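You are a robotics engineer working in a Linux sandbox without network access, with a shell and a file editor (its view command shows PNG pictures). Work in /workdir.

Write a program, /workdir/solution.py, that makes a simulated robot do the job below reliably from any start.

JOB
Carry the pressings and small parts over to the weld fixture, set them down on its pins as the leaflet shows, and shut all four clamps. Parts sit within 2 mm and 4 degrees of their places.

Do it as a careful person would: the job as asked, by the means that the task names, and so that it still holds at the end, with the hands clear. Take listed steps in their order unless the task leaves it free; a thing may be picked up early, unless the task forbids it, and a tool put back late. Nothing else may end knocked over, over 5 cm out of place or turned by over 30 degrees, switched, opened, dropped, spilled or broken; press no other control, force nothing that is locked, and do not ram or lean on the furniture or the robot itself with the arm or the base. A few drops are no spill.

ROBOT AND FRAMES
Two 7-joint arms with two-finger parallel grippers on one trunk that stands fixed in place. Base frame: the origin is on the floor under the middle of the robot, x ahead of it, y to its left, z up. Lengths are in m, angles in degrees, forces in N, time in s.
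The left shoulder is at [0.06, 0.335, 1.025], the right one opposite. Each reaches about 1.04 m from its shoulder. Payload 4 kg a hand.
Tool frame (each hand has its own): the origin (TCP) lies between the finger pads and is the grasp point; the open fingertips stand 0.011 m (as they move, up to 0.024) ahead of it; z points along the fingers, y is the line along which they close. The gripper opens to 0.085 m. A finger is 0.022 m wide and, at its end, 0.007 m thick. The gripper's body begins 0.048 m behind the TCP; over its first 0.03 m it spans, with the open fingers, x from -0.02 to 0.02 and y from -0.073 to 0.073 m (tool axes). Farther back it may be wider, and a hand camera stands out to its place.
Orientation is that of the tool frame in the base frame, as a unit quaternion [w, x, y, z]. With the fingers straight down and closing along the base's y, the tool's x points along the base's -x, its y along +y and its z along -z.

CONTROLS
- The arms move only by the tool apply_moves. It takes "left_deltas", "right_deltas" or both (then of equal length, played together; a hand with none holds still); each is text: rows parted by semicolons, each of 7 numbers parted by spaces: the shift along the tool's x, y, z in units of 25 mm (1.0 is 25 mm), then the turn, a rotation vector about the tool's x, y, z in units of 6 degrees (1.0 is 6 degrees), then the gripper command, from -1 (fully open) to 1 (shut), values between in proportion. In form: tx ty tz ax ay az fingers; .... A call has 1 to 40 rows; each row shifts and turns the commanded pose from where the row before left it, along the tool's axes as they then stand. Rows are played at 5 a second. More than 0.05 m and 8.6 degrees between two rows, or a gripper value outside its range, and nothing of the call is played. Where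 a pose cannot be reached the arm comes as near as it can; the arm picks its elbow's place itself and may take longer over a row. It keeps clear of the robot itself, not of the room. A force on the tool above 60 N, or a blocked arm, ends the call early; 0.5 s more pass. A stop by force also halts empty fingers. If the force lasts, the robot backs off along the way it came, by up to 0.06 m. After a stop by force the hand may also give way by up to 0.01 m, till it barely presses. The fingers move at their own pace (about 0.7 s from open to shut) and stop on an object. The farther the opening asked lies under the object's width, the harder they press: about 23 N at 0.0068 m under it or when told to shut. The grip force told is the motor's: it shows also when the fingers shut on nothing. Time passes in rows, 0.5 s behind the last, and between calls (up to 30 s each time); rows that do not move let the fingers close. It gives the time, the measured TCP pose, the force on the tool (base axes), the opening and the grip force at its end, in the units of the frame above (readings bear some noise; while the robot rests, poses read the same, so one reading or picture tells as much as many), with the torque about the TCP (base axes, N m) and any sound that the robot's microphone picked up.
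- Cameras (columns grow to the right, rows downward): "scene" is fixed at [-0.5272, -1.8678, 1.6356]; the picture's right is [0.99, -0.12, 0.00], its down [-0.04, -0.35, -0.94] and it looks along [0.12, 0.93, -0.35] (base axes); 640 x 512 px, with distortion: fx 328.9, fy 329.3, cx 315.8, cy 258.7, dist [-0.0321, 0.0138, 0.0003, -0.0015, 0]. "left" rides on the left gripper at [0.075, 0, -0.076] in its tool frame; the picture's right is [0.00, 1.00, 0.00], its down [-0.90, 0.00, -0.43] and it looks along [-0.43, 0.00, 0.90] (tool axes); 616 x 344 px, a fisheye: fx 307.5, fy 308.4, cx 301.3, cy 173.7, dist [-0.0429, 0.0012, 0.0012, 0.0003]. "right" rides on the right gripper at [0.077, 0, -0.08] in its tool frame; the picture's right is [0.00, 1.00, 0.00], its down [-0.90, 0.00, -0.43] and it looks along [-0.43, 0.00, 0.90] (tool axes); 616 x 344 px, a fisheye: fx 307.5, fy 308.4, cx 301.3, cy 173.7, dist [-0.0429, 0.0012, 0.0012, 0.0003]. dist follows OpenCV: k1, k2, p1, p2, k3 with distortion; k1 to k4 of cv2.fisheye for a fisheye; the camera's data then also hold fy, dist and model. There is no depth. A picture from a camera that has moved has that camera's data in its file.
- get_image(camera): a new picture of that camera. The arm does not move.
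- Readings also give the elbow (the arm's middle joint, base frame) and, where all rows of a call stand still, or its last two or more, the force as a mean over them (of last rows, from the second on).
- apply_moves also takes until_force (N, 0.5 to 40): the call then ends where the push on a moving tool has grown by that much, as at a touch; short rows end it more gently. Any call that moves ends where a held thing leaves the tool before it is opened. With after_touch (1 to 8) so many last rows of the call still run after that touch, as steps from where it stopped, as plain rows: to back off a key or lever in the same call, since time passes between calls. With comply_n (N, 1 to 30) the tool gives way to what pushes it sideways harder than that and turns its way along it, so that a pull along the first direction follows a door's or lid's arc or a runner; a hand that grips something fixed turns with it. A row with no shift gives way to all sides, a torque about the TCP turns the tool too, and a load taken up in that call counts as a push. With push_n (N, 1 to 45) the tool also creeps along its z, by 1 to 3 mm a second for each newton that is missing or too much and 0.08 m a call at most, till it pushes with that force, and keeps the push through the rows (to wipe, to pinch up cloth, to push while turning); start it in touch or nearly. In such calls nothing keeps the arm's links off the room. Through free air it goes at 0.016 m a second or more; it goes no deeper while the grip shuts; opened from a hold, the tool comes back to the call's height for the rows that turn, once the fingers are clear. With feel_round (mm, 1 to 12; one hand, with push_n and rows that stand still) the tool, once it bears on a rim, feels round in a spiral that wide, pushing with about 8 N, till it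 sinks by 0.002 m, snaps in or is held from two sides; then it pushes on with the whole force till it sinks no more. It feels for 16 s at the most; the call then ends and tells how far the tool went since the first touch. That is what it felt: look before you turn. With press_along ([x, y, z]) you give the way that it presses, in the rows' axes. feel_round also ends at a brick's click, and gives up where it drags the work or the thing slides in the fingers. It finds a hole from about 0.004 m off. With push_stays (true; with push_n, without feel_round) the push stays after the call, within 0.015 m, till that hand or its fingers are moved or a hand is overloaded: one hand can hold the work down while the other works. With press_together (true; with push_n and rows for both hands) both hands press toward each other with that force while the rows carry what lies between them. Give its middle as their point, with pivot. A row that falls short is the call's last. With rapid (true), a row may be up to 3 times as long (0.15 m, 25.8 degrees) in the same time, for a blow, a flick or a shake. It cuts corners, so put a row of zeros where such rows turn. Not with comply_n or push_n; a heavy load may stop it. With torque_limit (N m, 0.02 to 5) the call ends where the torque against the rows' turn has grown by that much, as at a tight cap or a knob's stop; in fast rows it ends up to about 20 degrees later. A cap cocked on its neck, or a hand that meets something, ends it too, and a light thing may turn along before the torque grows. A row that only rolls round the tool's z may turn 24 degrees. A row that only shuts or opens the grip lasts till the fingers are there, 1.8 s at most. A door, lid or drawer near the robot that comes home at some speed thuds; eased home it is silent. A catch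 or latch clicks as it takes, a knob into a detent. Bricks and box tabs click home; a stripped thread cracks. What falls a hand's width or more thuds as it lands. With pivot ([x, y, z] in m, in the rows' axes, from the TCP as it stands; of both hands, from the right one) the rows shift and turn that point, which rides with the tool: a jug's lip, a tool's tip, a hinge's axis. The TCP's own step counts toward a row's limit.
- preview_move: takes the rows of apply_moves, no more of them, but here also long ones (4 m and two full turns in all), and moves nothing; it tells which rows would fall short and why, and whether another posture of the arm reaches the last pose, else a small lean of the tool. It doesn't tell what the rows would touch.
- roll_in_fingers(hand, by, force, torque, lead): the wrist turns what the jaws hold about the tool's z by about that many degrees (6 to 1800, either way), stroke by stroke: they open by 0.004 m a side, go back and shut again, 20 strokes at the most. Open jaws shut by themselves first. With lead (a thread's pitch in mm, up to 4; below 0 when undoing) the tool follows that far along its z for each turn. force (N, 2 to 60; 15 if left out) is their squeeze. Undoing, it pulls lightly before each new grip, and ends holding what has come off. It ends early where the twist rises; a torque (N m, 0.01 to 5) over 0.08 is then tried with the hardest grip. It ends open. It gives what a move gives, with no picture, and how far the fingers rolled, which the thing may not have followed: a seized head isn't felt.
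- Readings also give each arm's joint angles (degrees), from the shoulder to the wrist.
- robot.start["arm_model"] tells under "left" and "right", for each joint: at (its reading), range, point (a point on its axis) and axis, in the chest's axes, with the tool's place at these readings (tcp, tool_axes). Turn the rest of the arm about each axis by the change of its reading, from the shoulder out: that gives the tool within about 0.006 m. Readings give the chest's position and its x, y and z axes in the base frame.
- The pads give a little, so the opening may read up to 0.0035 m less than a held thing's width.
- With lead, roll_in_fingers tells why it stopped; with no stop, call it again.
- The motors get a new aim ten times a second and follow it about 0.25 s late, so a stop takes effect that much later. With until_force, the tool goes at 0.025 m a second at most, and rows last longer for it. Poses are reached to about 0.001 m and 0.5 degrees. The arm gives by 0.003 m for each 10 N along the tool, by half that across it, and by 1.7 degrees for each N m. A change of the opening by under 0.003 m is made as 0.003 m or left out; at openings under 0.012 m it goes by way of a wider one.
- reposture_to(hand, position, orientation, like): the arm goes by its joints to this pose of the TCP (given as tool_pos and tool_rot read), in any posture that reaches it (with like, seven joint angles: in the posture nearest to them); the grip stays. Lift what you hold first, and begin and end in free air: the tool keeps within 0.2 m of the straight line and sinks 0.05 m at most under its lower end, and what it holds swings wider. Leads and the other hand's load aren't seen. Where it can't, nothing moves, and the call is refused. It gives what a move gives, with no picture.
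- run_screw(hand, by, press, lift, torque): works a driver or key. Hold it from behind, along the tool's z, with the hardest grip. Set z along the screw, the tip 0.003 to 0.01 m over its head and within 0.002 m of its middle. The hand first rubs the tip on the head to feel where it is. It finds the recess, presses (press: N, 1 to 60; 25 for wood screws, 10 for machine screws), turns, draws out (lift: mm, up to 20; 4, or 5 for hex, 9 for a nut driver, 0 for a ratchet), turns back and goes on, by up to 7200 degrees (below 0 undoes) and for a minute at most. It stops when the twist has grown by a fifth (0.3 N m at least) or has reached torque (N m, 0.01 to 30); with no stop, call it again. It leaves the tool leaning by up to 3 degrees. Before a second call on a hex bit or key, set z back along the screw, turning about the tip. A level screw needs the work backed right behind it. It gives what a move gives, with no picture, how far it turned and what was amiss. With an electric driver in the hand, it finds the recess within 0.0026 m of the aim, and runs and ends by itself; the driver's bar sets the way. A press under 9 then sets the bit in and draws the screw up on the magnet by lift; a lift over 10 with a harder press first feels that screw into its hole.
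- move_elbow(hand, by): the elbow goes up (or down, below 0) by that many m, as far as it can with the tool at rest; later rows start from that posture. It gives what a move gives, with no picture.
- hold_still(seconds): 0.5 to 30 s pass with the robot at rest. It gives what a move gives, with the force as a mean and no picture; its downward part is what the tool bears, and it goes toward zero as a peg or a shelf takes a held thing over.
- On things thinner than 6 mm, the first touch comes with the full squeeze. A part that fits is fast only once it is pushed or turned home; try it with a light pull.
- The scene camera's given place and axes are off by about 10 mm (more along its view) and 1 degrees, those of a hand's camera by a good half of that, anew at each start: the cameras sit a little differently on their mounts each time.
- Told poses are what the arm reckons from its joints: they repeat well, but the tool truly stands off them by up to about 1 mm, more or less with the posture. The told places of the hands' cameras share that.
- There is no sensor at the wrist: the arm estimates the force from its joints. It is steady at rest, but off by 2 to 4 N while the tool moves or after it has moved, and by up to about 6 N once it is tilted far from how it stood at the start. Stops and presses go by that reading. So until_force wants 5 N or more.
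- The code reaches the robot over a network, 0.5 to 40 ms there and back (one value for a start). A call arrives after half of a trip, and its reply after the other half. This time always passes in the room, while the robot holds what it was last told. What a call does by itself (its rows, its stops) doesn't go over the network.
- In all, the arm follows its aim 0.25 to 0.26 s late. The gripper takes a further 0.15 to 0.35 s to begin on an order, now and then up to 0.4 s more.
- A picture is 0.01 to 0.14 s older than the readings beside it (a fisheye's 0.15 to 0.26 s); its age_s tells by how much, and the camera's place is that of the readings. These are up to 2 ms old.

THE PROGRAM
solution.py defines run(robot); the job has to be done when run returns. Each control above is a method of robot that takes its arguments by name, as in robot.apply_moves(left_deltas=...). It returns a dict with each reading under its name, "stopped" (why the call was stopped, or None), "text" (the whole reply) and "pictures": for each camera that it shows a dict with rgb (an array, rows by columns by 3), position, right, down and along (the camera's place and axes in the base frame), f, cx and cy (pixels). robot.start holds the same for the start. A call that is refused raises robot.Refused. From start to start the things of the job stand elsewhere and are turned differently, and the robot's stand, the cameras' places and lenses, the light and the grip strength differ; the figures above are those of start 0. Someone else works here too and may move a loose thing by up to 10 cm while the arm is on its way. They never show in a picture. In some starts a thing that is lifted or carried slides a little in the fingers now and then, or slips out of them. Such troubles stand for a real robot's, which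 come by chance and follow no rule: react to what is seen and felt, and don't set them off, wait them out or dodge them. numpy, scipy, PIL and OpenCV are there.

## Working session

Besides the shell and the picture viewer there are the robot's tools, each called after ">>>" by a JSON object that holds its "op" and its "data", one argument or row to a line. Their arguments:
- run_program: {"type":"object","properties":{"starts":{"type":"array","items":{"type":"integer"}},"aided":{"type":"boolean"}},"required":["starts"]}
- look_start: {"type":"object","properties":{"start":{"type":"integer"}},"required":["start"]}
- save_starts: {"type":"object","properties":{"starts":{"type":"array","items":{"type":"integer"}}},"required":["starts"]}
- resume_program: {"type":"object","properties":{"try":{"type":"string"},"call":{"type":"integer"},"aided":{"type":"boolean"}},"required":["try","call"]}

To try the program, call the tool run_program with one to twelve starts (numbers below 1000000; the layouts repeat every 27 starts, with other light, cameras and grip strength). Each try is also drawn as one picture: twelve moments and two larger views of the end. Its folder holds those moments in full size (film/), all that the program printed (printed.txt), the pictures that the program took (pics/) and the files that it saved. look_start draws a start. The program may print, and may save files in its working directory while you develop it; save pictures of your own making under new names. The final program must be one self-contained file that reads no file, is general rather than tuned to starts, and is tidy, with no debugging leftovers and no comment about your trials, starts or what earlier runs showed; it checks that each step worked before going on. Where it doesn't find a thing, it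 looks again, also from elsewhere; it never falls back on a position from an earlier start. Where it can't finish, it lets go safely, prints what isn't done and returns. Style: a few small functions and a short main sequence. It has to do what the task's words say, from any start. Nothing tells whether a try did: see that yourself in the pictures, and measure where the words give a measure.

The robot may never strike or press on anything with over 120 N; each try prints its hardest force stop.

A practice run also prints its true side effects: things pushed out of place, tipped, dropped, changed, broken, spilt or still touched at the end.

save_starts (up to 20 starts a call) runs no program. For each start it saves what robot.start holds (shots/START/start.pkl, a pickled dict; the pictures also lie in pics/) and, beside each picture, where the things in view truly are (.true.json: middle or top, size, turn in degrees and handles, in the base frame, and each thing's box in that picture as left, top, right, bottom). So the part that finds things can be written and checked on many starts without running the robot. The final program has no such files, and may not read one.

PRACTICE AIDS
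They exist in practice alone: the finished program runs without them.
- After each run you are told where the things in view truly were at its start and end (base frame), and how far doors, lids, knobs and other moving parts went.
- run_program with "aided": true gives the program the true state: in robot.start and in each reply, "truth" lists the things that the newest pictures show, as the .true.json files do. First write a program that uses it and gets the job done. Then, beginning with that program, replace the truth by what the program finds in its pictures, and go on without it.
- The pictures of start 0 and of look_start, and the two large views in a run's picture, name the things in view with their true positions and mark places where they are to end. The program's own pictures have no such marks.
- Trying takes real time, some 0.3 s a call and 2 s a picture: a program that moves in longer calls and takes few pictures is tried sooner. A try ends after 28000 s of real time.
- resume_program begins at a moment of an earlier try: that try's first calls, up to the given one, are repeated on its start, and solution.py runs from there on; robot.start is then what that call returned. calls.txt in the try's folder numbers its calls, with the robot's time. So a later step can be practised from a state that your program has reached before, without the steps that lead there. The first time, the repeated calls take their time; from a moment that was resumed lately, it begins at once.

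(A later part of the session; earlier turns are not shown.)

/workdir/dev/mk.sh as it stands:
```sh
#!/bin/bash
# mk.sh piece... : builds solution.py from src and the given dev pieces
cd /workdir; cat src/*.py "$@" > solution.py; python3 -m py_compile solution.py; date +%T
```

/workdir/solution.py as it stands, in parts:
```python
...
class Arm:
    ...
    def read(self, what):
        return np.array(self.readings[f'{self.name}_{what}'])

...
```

>>> {"op": "run_program", "data": {
  "starts": [198,204,208,182,161,162,163,165,179,170],
  "aided": true
}}

```text
start 198: the program ran to its end; ended at 1280 s after 448 calls; force stops 0; side effects: none; picture: runs/028_start198/film.png
truly, at the start (base frame, m): black floor pressing middle [0.715, 0.37, 0.777], turned 0.0 degrees; silver reinforcement channel middle [0.567, -0.345, 0.748], turned -84.0 degrees; black cross member middle [0.715, -0.405, 0.779], turned 0.0 degrees; gold crush tube middle [0.616, 0.24, 0.753], turned -31.0 degrees; silver seat bracket middle [0.837, 0.19, 0.751], turned 16.0 degrees; coppered weld nut middle [0.736, 0.251, 0.747], turned -68.0 degrees; gold crush tube middle [0.543, -0.098, 0.753], turned 102.0 degrees; silver seat bracket middle [0.759, -0.285, 0.751], turned 42.0 degrees; coppered weld nut middle [0.512, 0.019, 0.747], turned -48.0 degrees; right front clamp lever middle [0.6, -0.128, 0.805], turned to 95.0 degrees (shut 0.0, open 95.0); left front clamp lever middle [0.6, 0.088, 0.805], turned to 95.0 degrees (shut 0.0, open 95.0); right end clamp lever middle [0.715, -0.223, 0.835], turned to 95.0 degrees (shut 0.0, open 95.0); left end clamp lever middle [0.715, 0.183, 0.835], turned to 95.0 degrees (shut 0.0, open 95.0)
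truly, at the end (base frame, m): black floor pressing middle [0.86, 0.037, 0.767], turned -94.0 degrees; silver reinforcement channel middle [0.567, -0.345, 0.748], turned -84.0 degrees; black cross member middle [0.715, -0.405, 0.779], turned 0.0 degrees; gold crush tube middle [0.616, 0.24, 0.753], turned -31.0 degrees; silver seat bracket middle [0.828, 0.192, 0.751], turned 5.0 degrees; coppered weld nut middle [0.736, 0.251, 0.747], turned -68.0 degrees; gold crush tube middle [0.543, -0.098, 0.753], turned 102.0 degrees; silver seat bracket middle [0.759, -0.285, 0.751], turned 42.0 degrees; coppered weld nut middle [0.512, 0.019, 0.747], turned -48.0 degrees
truly, parts that move: right front clamp lever turns from 0 (shut) to 95 (open) degrees: 95 at the start, 95 to 95 on the way, 95 at the end; left front clamp lever turns from 0 (shut) to 95 (open) degrees: 95 at the start, 95 to 95 on the way, 95 at the end; right end clamp lever turns from 0 (shut) to 95 (open) degrees: 95 at the start, 95 to 95 on the way, 95 at the end; left end clamp lever turns from 0 (shut) to 95 (open) degrees: 95 at the start, 95 to 95 on the way, 95 at the end
Stopped (a floor pressing could not be set down). Not done: floor pressing, channel, crush tube, crush tube, cross member, seat bracket, seat bracket, weld nut, weld nut, left front clamp, right front clamp, left end clamp, right end clamp.

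start 204: the program ran to its end; ended at 1115 s after 407 calls; force stops 0; side effects: none; picture: runs/028_start204/film.png
truly, at the start (base frame, m): black floor pressing middle [0.715, 0.37, 0.777], turned 0.0 degrees; silver reinforcement channel middle [0.542, -0.378, 0.748], turned -96.0 degrees; black cross member middle [0.715, -0.405, 0.779], turned 0.0 degrees; gold crush tube middle [0.526, 0.03, 0.753], turned 53.0 degrees; silver seat bracket middle [0.795, 0.212, 0.751], turned 69.0 degrees; coppered weld nut middle [0.529, -0.106, 0.747], turned -8.0 degrees; gold crush tube middle [0.569, 0.177, 0.753], turned 80.0 degrees; silver seat bracket middle [0.617, -0.294, 0.751], turned -48.0 degrees; coppered weld nut middle [0.523, -0.043, 0.747], turned -114.0 degrees; right front clamp lever middle [0.6, -0.128, 0.805], turned to 95.0 degrees (shut 0.0, open 95.0); right end clamp lever middle [0.715, -0.223, 0.835], turned to 95.0 degrees (shut 0.0, open 95.0); left front clamp lever middle [0.6, 0.088, 0.805], turned to 95.0 degrees (shut 0.0, open 95.0); left end clamp lever middle [0.715, 0.183, 0.835], turned to 95.0 degrees (shut 0.0, open 95.0)
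truly, at the end (base frame, m): black floor pressing middle [0.721, -0.02, 0.795], turned -90.0 degrees; silver reinforcement channel middle [0.66, -0.148, 0.791], turned -119.0 degrees; black cross member middle [0.715, -0.405, 0.779], turned 0.0 degrees; gold crush tube middle [0.526, 0.03, 0.753], turned 53.0 degrees; silver seat bracket middle [0.795, 0.212, 0.751], turned 69.0 degrees; coppered weld nut middle [0.529, -0.106, 0.747], turned -8.0 degrees; gold crush tube middle [0.569, 0.177, 0.753], turned 80.0 degrees; silver seat bracket middle [0.617, -0.294, 0.751], turned -48.0 degrees; coppered weld nut middle [0.523, -0.043, 0.747], turned -114.0 degrees
truly, parts that move: right front clamp lever turns from 0 (shut) to 95 (open) degrees: 95 at the start, 95 to 95 on the way, 95 at the end; right end clamp lever turns from 0 (shut) to 95 (open) degrees: 95 at the start, 95 to 95 on the way, 95 at the end; left front clamp lever turns from 0 (shut) to 95 (open) degrees: 95 at the start, 95 to 95 on the way, 95 at the end; left end clamp lever turns from 0 (shut) to 95 (open) degrees: 95 at the start, 95 to 95 on the way, 95 at the end
Stopped (a channel could not be set down). Not done: channel, crush tube, crush tube, cross member, seat bracket, seat bracket, weld nut, weld nut, left front clamp, right front clamp, left end clamp, right end clamp.

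start 208: the program ran to its end; ended at 1452 s after 506 calls; force stops 0; side effects: none; picture: runs/028_start208/film.png
truly, at the start (base frame, m): black floor pressing middle [0.715, 0.37, 0.777], turned 0.0 degrees; silver reinforcement channel middle [0.529, -0.374, 0.748], turned -94.0 degrees; black cross member middle [0.715, -0.405, 0.779], turned 0.0 degrees; gold crush tube middle [0.511, 0.367, 0.753], turned 159.0 degrees; silver seat bracket middle [0.807, 0.258, 0.751], turned -149.0 degrees; coppered weld nut middle [0.564, 0.192, 0.747], turned 44.0 degrees; gold crush tube middle [0.634, 0.259, 0.753], turned -21.0 degrees; silver seat bracket middle [0.531, -0.128, 0.751], turned -6.0 degrees; coppered weld nut middle [0.87, -0.306, 0.747], turned -42.0 degrees; right front clamp lever middle [0.6, -0.128, 0.805], turned to 95.0 degrees (shut 0.0, open 95.0); left front clamp lever middle [0.6, 0.088, 0.805], turned to 95.0 degrees (shut 0.0, open 95.0); right end clamp lever middle [0.715, -0.223, 0.835], turned to 95.0 degrees (shut 0.0, open 95.0); left end clamp lever middle [0.715, 0.183, 0.835], turned to 95.0 degrees (shut 0.0, open 95.0)
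truly, at the end (base frame, m): black floor pressing middle [0.801, 0.358, 0.753], turned -3.0 degrees; silver reinforcement channel middle [0.529, -0.374, 0.748], turned -94.0 degrees; black cross member middle [0.715, -0.405, 0.779], turned 0.0 degrees; gold crush tube middle [0.511, 0.367, 0.753], turned 159.0 degrees; silver seat bracket middle [0.807, 0.258, 0.751], turned -149.0 degrees; coppered weld nut middle [0.564, 0.192, 0.747], turned 44.0 degrees; gold crush tube middle [0.634, 0.259, 0.753], turned -21.0 degrees; silver seat bracket middle [0.531, -0.128, 0.751], turned -6.0 degrees; coppered weld nut middle [0.87, -0.306, 0.747], turned -42.0 degrees
truly, parts that move: right front clamp lever turns from 0 (shut) to 95 (open) degrees: 95 at the start, 95 to 95 on the way, 95 at the end; left front clamp lever turns from 0 (shut) to 95 (open) degrees: 95 at the start, 95 to 95 on the way, 95 at the end; right end clamp lever turns from 0 (shut) to 95 (open) degrees: 95 at the start, 95 to 95 on the way, 95 at the end; left end clamp lever turns from 0 (shut) to 95 (open) degrees: 95 at the start, 94.9 to 95 on the way, 94.9 at the end
Stopped (a floor pressing could not be set down). Not done: floor pressing, channel, crush tube, crush tube, cross member, seat bracket, seat bracket, weld nut, weld nut, left front clamp, right front clamp, left end clamp, right end clamp.

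start 182: the program ran to its end; ended at 1959 s after 658 calls; force stops 0; side effects: none; picture: runs/028_start182/film.png
truly, at the start (base frame, m): black floor pressing middle [0.715, 0.37, 0.777], turned 0.0 degrees; silver reinforcement channel middle [0.533, -0.303, 0.748], turned -102.0 degrees; black cross member middle [0.715, -0.405, 0.779], turned 0.0 degrees; gold crush tube middle [0.584, 0.205, 0.753], turned 158.0 degrees; silver seat bracket middle [0.633, 0.257, 0.751], turned 175.0 degrees; coppered weld nut middle [0.56, 0.007, 0.747], turned 160.0 degrees; gold crush tube middle [0.51, 0.404, 0.753], turned -101.0 degrees; silver seat bracket middle [0.548, -0.077, 0.751], turned 119.0 degrees; coppered weld nut middle [0.729, -0.255, 0.747], turned -142.0 degrees; right front clamp lever middle [0.6, -0.128, 0.805], turned to 95.0 degrees (shut 0.0, open 95.0); left front clamp lever middle [0.6, 0.088, 0.805], turned to 95.0 degrees (shut 0.0, open 95.0); left end clamp lever middle [0.715, 0.183, 0.835], turned to 95.0 degrees (shut 0.0, open 95.0); right end clamp lever middle [0.715, -0.223, 0.835], turned to 95.0 degrees (shut 0.0, open 95.0)
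truly, at the end (base frame, m): black floor pressing middle [0.749, 0.013, 0.83], turned -85.0 degrees; silver reinforcement channel middle [0.533, -0.303, 0.748], turned -102.0 degrees; black cross member middle [0.715, -0.405, 0.779], turned 0.0 degrees; gold crush tube middle [0.584, 0.205, 0.753], turned 158.0 degrees; silver seat bracket middle [0.633, 0.257, 0.751], turned 175.0 degrees; coppered weld nut middle [0.56, 0.007, 0.747], turned 160.0 degrees; gold crush tube middle [0.51, 0.404, 0.753], turned -101.0 degrees; silver seat bracket middle [0.548, -0.077, 0.751], turned 119.0 degrees; coppered weld nut middle [0.729, -0.255, 0.747], turned -142.0 degrees
truly, parts that move: right front clamp lever turns from 0 (shut) to 95 (open) degrees: 95 at the start, 95 to 95 on the way, 95 at the end; left front clamp lever turns from 0 (shut) to 95 (open) degrees: 95 at the start, 95 to 95 on the way, 95 at the end; left end clamp lever turns from 0 (shut) to 95 (open) degrees: 95 at the start, 94.7 to 95 on the way, 94.7 at the end; right end clamp lever turns from 0 (shut) to 95 (open) degrees: 95 at the start, 95 to 95 on the way, 95 at the end
Stopped (a floor pressing could not be set down). Not done: floor pressing, channel, crush tube, crush tube, cross member, seat bracket, seat bracket, weld nut, weld nut, left front clamp, right front clamp, left end clamp, right end clamp.

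start 161: the program ran to its end; ended at 995 s after 411 calls; force stops 0; side effects: none; picture: runs/028_start161/film.png
truly, at the start (base frame, m): black floor pressing middle [0.715, 0.47, 0.777], turned 0.0 degrees; silver reinforcement channel middle [0.551, -0.217, 0.748], turned -88.0 degrees; black cross member middle [0.715, -0.305, 0.779], turned 0.0 degrees; gold crush tube middle [0.758, 0.31, 0.753], turned -89.0 degrees; silver seat bracket middle [0.532, -0.01, 0.751], turned 138.0 degrees; coppered weld nut middle [0.777, 0.59, 0.747], turned -34.0 degrees; gold crush tube middle [0.574, 0.143, 0.753], turned 135.0 degrees; silver seat bracket middle [0.636, -0.19, 0.751], turned 106.0 degrees; right front clamp lever middle [0.6, -0.028, 0.805], turned to 95.0 degrees (shut 0.0, open 95.0); left front clamp lever middle [0.6, 0.188, 0.805], turned to 95.0 degrees (shut 0.0, open 95.0); right end clamp lever middle [0.715, -0.123, 0.835], turned to 95.0 degrees (shut 0.0, open 95.0); left end clamp lever middle [0.715, 0.283, 0.835], turned to 95.0 degrees (shut 0.0, open 95.0)
truly, at the end (base frame, m): black floor pressing middle [0.721, 0.08, 0.795], turned -90.0 degrees; silver reinforcement channel middle [0.715, 0.079, 0.792], turned -90.0 degrees; black cross member middle [0.737, 0.034, 0.845], turned 82.0 degrees; silver seat bracket middle [0.532, -0.01, 0.751], turned 138.0 degrees; gold crush tube middle [0.574, 0.143, 0.753], turned 135.0 degrees; silver seat bracket middle [0.636, -0.19, 0.751], turned 106.0 degrees; coppered weld nut middle [0.787, -0.166, 0.747], turned -151.0 degrees
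truly, parts that move: right front clamp lever turns from 0 (shut) to 95 (open) degrees: 95 at the start, 95 to 95 on the way, 95 at the end; left front clamp lever turns from 0 (shut) to 95 (open) degrees: 95 at the start, 95 to 95 on the way, 95 at the end; right end clamp lever turns from 0 (shut) to 95 (open) degrees: 95 at the start, 94.9 to 95 on the way, 94.9 at the end; left end clamp lever turns from 0 (shut) to 95 (open) degrees: 95 at the start, 94.9 to 95 on the way, 95 at the end
Stopped (a cross member was not found). Not done: crush tube, crush tube, cross member, seat bracket, seat bracket, weld nut, weld nut, left front clamp, right front clamp, left end clamp, right end clamp.

start 162: the program ran to its end; ended at 2102 s after 710 calls; force stops 0; side effects: none; picture: runs/028_start162/film.png
truly, at the start (base frame, m): black floor pressing middle [0.715, 0.32, 0.777], turned 0.0 degrees; silver reinforcement channel middle [0.553, -0.522, 0.748], turned 80.0 degrees; black cross member middle [0.715, -0.455, 0.779], turned 0.0 degrees; gold crush tube middle [0.547, 0.059, 0.753], turned -42.0 degrees; silver seat bracket middle [0.547, -0.16, 0.751], turned -160.0 degrees; coppered weld nut middle [0.761, 0.228, 0.747], turned -34.0 degrees; gold crush tube middle [0.574, 0.224, 0.753], turned -117.0 degrees; silver seat bracket middle [0.812, -0.346, 0.751], turned -11.0 degrees; coppered weld nut middle [0.526, -0.298, 0.747], turned 109.0 degrees; right front clamp lever middle [0.6, -0.178, 0.805], turned to 95.0 degrees (shut 0.0, open 95.0); right end clamp lever middle [0.715, -0.273, 0.835], turned to 95.0 degrees (shut 0.0, open 95.0); left front clamp lever middle [0.6, 0.038, 0.805], turned to 95.0 degrees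 (shut 0.0, open 95.0); left end clamp lever middle [0.715, 0.133, 0.835], turned to 95.0 degrees (shut 0.0, open 95.0)
truly, at the end (base frame, m): black floor pressing middle [0.676, 0.015, 0.811], turned -81.0 degrees; silver reinforcement channel middle [0.553, -0.522, 0.748], turned 80.0 degrees; black cross member middle [0.715, -0.455, 0.779], turned 0.0 degrees; gold crush tube middle [0.547, 0.059, 0.753], turned -42.0 degrees; silver seat bracket middle [0.547, -0.16, 0.751], turned -160.0 degrees; coppered weld nut middle [0.761, 0.228, 0.747], turned -34.0 degrees; gold crush tube middle [0.574, 0.224, 0.753], turned -117.0 degrees; silver seat bracket middle [0.812, -0.346, 0.751], turned -11.0 degrees; coppered weld nut middle [0.526, -0.298, 0.747], turned 109.0 degrees
truly, parts that move: right front clamp lever turns from 0 (shut) to 95 (open) degrees: 95 at the start, 95 to 95 on the way, 95 at the end; right end clamp lever turns from 0 (shut) to 95 (open) degrees: 95 at the start, 95 to 95 on the way, 95 at the end; left front clamp lever turns from 0 (shut) to 95 (open) degrees: 95 at the start, 95 to 95 on the way, 95 at the end; left end clamp lever turns from 0 (shut) to 95 (open) degrees: 95 at the start, 95 to 95 on the way, 95 at the end
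Stopped (a floor pressing could not be set down). Not done: floor pressing, channel, crush tube, crush tube, cross member, seat bracket, seat bracket, weld nut, weld nut, left front clamp, right front clamp, left end clamp, right end clamp.

start 163: the program ran to its end; ended at 1545 s after 498 calls; force stops 0; side effects: none; picture: runs/028_start163/film.png
truly, at the start (base frame, m): black floor pressing middle [0.715, 0.42, 0.777], turned 0.0 degrees; silver reinforcement channel middle [0.749, -0.452, 0.748], turned 152.0 degrees; black cross member middle [0.715, -0.355, 0.779], turned 0.0 degrees; gold crush tube middle [0.529, 0.136, 0.753], turned 88.0 degrees; silver seat bracket middle [0.675, 0.523, 0.751], turned 67.0 degrees; coppered weld nut middle [0.57, -0.06, 0.747], turned 140.0 degrees; gold crush tube middle [0.739, 0.26, 0.753], turned 89.0 degrees; silver seat bracket middle [0.812, -0.228, 0.751], turned 76.0 degrees; coppered weld nut middle [0.697, -0.3, 0.747], turned -21.0 degrees; right front clamp lever middle [0.6, -0.078, 0.805], turned to 95.0 degrees (shut 0.0, open 95.0); left front clamp lever middle [0.6, 0.138, 0.805], turned to 95.0 degrees (shut 0.0, open 95.0); right end clamp lever middle [0.715, -0.173, 0.835], turned to 95.0 degrees (shut 0.0, open 95.0); left end clamp lever middle [0.715, 0.233, 0.835], turned to 95.0 degrees (shut 0.0, open 95.0)
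truly, at the end (base frame, m): black floor pressing middle [0.748, 0.387, 0.753], turned -16.0 degrees; silver reinforcement channel middle [0.749, -0.452, 0.748], turned 152.0 degrees; black cross member middle [0.715, -0.355, 0.779], turned 0.0 degrees; gold crush tube middle [0.529, 0.136, 0.753], turned 88.0 degrees; silver seat bracket middle [0.675, 0.523, 0.751], turned 67.0 degrees; coppered weld nut middle [0.57, -0.06, 0.747], turned 140.0 degrees; gold crush tube middle [0.739, 0.26, 0.753], turned 89.0 degrees; silver seat bracket middle [0.812, -0.228, 0.751], turned 76.0 degrees; coppered weld nut middle [0.697, -0.3, 0.747], turned -21.0 degrees
truly, parts that move: right front clamp lever turns from 0 (shut) to 95 (open) degrees: 95 at the start, 95 to 95 on the way, 95 at the end; left front clamp lever turns from 0 (shut) to 95 (open) degrees: 95 at the start, 95 to 95 on the way, 95 at the end; right end clamp lever turns from 0 (shut) to 95 (open) degrees: 95 at the start, 95 to 95 on the way, 95 at the end; left end clamp lever turns from 0 (shut) to 95 (open) degrees: 95 at the start, 95 to 95 on the way, 95 at the end
Stopped (a floor pressing could not be set down). Not done: floor pressing, channel, crush tube, crush tube, cross member, seat bracket, seat bracket, weld nut, weld nut, left front clamp, right front clamp, left end clamp, right end clamp.

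start 165: the program ran to its end; ended at 1675 s after 543 calls; force stops 0; side effects: none; picture: runs/028_start165/film.png
truly, at the start (base frame, m): black floor pressing middle [0.767, -0.244, 0.777], turned -45.0 degrees; silver reinforcement channel middle [0.052, -0.727, 0.748], turned -133.0 degrees; black cross member middle [0.219, -0.792, 0.779], turned -45.0 degrees; gold crush tube middle [0.579, -0.22, 0.753], turned 89.0 degrees; silver seat bracket middle [0.693, -0.355, 0.751], turned 66.0 degrees; coppered weld nut middle [0.595, -0.138, 0.747], turned 151.0 degrees; gold crush tube middle [0.406, -0.344, 0.753], turned -34.0 degrees; silver seat bracket middle [0.213, -0.636, 0.751], turned 124.0 degrees; coppered weld nut middle [0.449, -0.331, 0.747], turned -126.0 degrees; right end clamp lever middle [0.348, -0.663, 0.835], turned to 95.0 degrees (shut 0.0, open 95.0); right front clamp lever middle [0.334, -0.515, 0.805], turned to 95.0 degrees (shut 0.0, open 95.0); left end clamp lever middle [0.635, -0.376, 0.835], turned to 95.0 degrees (shut 0.0, open 95.0); left front clamp lever middle [0.487, -0.362, 0.805], turned to 95.0 degrees (shut 0.0, open 95.0)
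truly, at the end (base frame, m): black floor pressing middle [0.606, -0.579, 0.781], turned -129.0 degrees; silver reinforcement channel middle [0.052, -0.727, 0.748], turned -133.0 degrees; black cross member middle [0.219, -0.792, 0.779], turned -45.0 degrees; gold crush tube middle [0.579, -0.22, 0.753], turned 89.0 degrees; silver seat bracket middle [0.693, -0.355, 0.751], turned 66.0 degrees; coppered weld nut middle [0.595, -0.138, 0.747], turned 151.0 degrees; gold crush tube middle [0.406, -0.344, 0.753], turned -34.0 degrees; silver seat bracket middle [0.213, -0.636, 0.751], turned 124.0 degrees; coppered weld nut middle [0.449, -0.331, 0.747], turned -126.0 degrees; right front clamp lever middle [0.334, -0.515, 0.805], turned to 95.0 degrees (shut 0.0, open 95.0); right end clamp lever middle [0.348, -0.663, 0.835], turned to 95.0 degrees (shut 0.0, open 95.0); left front clamp lever middle [0.487, -0.362, 0.805], turned to 95.0 degrees (shut 0.0, open 95.0)
truly, parts that move: right end clamp lever turns from 0 (shut) to 95 (open) degrees: 95 at the start, 95 to 95 on the way, 95 at the end; right front clamp lever turns from 0 (shut) to 95 (open) degrees: 95 at the start, 95 to 95 on the way, 95 at the end; left end clamp lever turns from 0 (shut) to 95 (open) degrees: 95 at the start, 95 to 95 on the way, 95 at the end; left front clamp lever turns from 0 (shut) to 95 (open) degrees: 95 at the start, 95 to 95 on the way, 95 at the end
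Stopped (a floor pressing could not be set down). Not done: floor pressing, channel, crush tube, crush tube, cross member, seat bracket, seat bracket, weld nut, weld nut, left front clamp, right front clamp, left end clamp, right end clamp.

start 179: the program ran to its end; ended at 1219 s after 366 calls; force stops 0; side effects: none; picture: runs/028_start179/film.png
truly, at the start (base frame, m): black floor pressing middle [0.315, 0.697, 0.777], turned 45.0 degrees; silver reinforcement channel middle [0.681, 0.084, 0.748], turned -53.0 degrees; black cross member middle [0.863, 0.148, 0.779], turned 45.0 degrees; gold crush tube middle [0.253, 0.523, 0.753], turned -40.0 degrees; silver seat bracket middle [0.42, 0.638, 0.751], turned 154.0 degrees; coppered weld nut middle [0.464, 0.323, 0.747], turned 88.0 degrees; gold crush tube middle [0.207, 0.711, 0.753], turned 35.0 degrees; silver seat bracket middle [0.738, 0.209, 0.751], turned -155.0 degrees; coppered weld nut middle [0.766, -0.036, 0.747], turned -21.0 degrees; left end clamp lever middle [0.447, 0.564, 0.835], turned to 95.0 degrees (shut 0.0, open 95.0); left front clamp lever middle [0.433, 0.416, 0.805], turned to 95.0 degrees (shut 0.0, open 95.0); right front clamp lever middle [0.586, 0.263, 0.805], turned to 95.0 degrees (shut 0.0, open 95.0); right end clamp lever middle [0.734, 0.277, 0.835], turned to 95.0 degrees (shut 0.0, open 95.0); leaflet middle [0.792, 0.65, 0.873], turned -47.0 degrees
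truly, at the end (base frame, m): black floor pressing middle [0.573, 0.48, 0.832], turned -45.0 degrees; silver reinforcement channel middle [0.681, 0.084, 0.748], turned -53.0 degrees; black cross member middle [0.863, 0.148, 0.779], turned 45.0 degrees; silver seat bracket middle [0.42, 0.638, 0.751], turned 154.0 degrees; coppered weld nut middle [0.464, 0.323, 0.747], turned 88.0 degrees; silver seat bracket middle [0.738, 0.209, 0.751], turned -155.0 degrees; coppered weld nut middle [0.766, -0.036, 0.747], turned -21.0 degrees; left end clamp lever middle [0.447, 0.564, 0.835], turned to 95.0 degrees (shut 0.0, open 95.0); left front clamp lever middle [0.433, 0.416, 0.805], turned to 95.0 degrees (shut 0.0, open 95.0)
truly, parts that move: left end clamp lever turns from 0 (shut) to 95 (open) degrees: 95 at the start, 95 to 95 on the way, 95 at the end; left front clamp lever turns from 0 (shut) to 95 (open) degrees: 95 at the start, 95 to 95 on the way, 95 at the end; right front clamp lever turns from 0 (shut) to 95 (open) degrees: 95 at the start, 95 to 95 on the way, 95 at the end; right end clamp lever turns from 0 (shut) to 95 (open) degrees: 95 at the start, 95 to 95 on the way, 95 at the end
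Stopped (a floor pressing could not be set down). Not done: floor pressing, channel, crush tube, crush tube, cross member, seat bracket, seat bracket, weld nut, weld nut, left front clamp, right front clamp, left end clamp, right end clamp.

start 170: the program ran to its end; ended at 1409 s after 490 calls; force stops 0; side effects: none; picture: runs/028_start170/film.png
truly, at the start (base frame, m): black floor pressing middle [0.715, 0.47, 0.777], turned 0.0 degrees; silver reinforcement channel middle [0.529, -0.349, 0.748], turned 70.0 degrees; black cross member middle [0.715, -0.305, 0.779], turned 0.0 degrees; gold crush tube middle [0.697, 0.356, 0.753], turned -130.0 degrees; silver seat bracket middle [0.562, 0.204, 0.751], turned -161.0 degrees; coppered weld nut middle [0.836, 0.56, 0.747], turned -123.0 degrees; gold crush tube middle [0.678, 0.313, 0.753], turned -142.0 degrees; silver seat bracket middle [0.633, -0.174, 0.751], turned -71.0 degrees; coppered weld nut middle [0.515, -0.055, 0.747], turned 96.0 degrees; right front clamp lever middle [0.6, -0.028, 0.805], turned to 95.0 degrees (shut 0.0, open 95.0); right end clamp lever middle [0.715, -0.123, 0.835], turned to 95.0 degrees (shut 0.0, open 95.0); left end clamp lever middle [0.715, 0.283, 0.835], turned to 95.0 degrees (shut 0.0, open 95.0); left front clamp lever middle [0.6, 0.188, 0.805], turned to 95.0 degrees (shut 0.0, open 95.0)
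truly, at the end (base frame, m): black floor pressing middle [0.841, 0.129, 0.782], turned -81.0 degrees; silver reinforcement channel middle [0.529, -0.349, 0.748], turned 70.0 degrees; black cross member middle [0.715, -0.305, 0.779], turned 0.0 degrees; gold crush tube middle [0.697, 0.356, 0.753], turned -130.0 degrees; silver seat bracket middle [0.562, 0.204, 0.751], turned -161.0 degrees; coppered weld nut middle [0.836, 0.56, 0.747], turned -123.0 degrees; gold crush tube middle [0.678, 0.313, 0.753], turned -142.0 degrees; silver seat bracket middle [0.633, -0.174, 0.751], turned -71.0 degrees; coppered weld nut middle [0.515, -0.055, 0.747], turned 96.0 degrees
truly, parts that move: right front clamp lever turns from 0 (shut) to 95 (open) degrees: 95 at the start, 95 to 95 on the way, 95 at the end; right end clamp lever turns from 0 (shut) to 95 (open) degrees: 95 at the start, 95 to 95 on the way, 95 at the end; left end clamp lever turns from 0 (shut) to 95 (open) degrees: 95 at the start, 94.6 to 95 on the way, 94.6 at the end; left front clamp lever turns from 0 (shut) to 95 (open) degrees: 95 at the start, 95 to 95 on the way, 95 at the end
Stopped (a floor pressing could not be set down). Not done: floor pressing, channel, crush tube, crush tube, cross member, seat bracket, seat bracket, weld nut, weld nut, left front clamp, right front clamp, left end clamp, right end clamp.
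```

```bash
cd /workdir && dev/mk.sh dev/dbg.py && wc -l solution.py src/*.py && python3 -c "import ast;ast.parse(open('solution.py').read())" && tail -30 solution.py
```

```text
21:40:47
  1659 solution.py
   174 src/10_geometry.py
   187 src/20_models.py
   229 src/30_views.py
   173 src/40_arms.py
   219 src/50_plans.py
   287 src/60_bench.py
   284 src/70_job.py
  3212 total
def see_in_hand(part, plan, view):
    held = _hand(part, plan, view); _say('  in hand', _loc(view.tool @ held), 'slid', between(inv(plan.lift[0]) @ plan.start, held).round(1))
    _pickle.dump((_NAMES[id(part.lie.shape)], 'held', [view.number], view.tool @ inv(plan.lift[0]) @ plan.start, view.tool @ held, 2), _FITS); _FITS.flush(); return held
_plan = plan_move
def plan_move(room, arms, part, holds, goals):
    c, p = _plan(room, arms, part, holds, goals); _NOW[0] = part.kind.name
    _say('PLAN', _NAMES[id(part.lie.shape)], _loc(part.pose), 'cost %.1f' % c, *(() if p is None else (p.arm.name, 'w', p.hold.width, 'tilt %.0f' % (180 - tilt_of(p.hold.pose)), 'twist %.0f %.0f' % (p.arm.twist(p.lift[0]), p.arm.twist(p.lower[0])),
         'to', _loc(p.lower[0] @ inv(p.hold.pose)), 'out', (p.approach[1] - p.approach[0])[:3, 3].round(), (p.lift[1] - p.lift[0])[:3, 3].round())))
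    return c, p
_pdrag = plan_drag
def plan_drag(room, arms, part):
    p = _pdrag(room, arms, part); _say('DRAGPLAN', _NAMES[id(part.lie.shape)], _loc(part.pose), *(() if p is None else (p[0].name, _loc(p[1][0]), p[2].round())))
    return p
_skim = skim
def skim(room, part, plan):
    way = _skim(room, part, plan); held = inv(plan.lift[0]) @ plan.start
    _say('  skim', ' '.join('%.0f,%.0f:%.0f' % tuple(part.lie.shape.foot(inv(_B[0].fixture) @ p @ held)) for p in way)); return way
_setc = set_clamp
def set_clamp(bench, clamp, angle):
    _say('CLAMP', clamp, bench.levers[clamp], '->', angle); return _setc(bench, clamp, angle)
_print = print
def print(*a, **k):
    if 'file' not in k: _print('>>>', *a, file=_LOG, flush=True)
    _print(*a, **k)
_leaning = Bench.match_leaning
def _dleaning(self, ground, part, lie):
    out = _leaning(self, ground, part, lie); seen = (ranked(out, 0) or [None])[0]
    if seen: _say('  match search<inspect', _NAMES[id(lie.shape)] + '~', '%.2f' % seen.merit, _loc(seen.pose))
    return out
Bench.match_leaning = _dleaning
```

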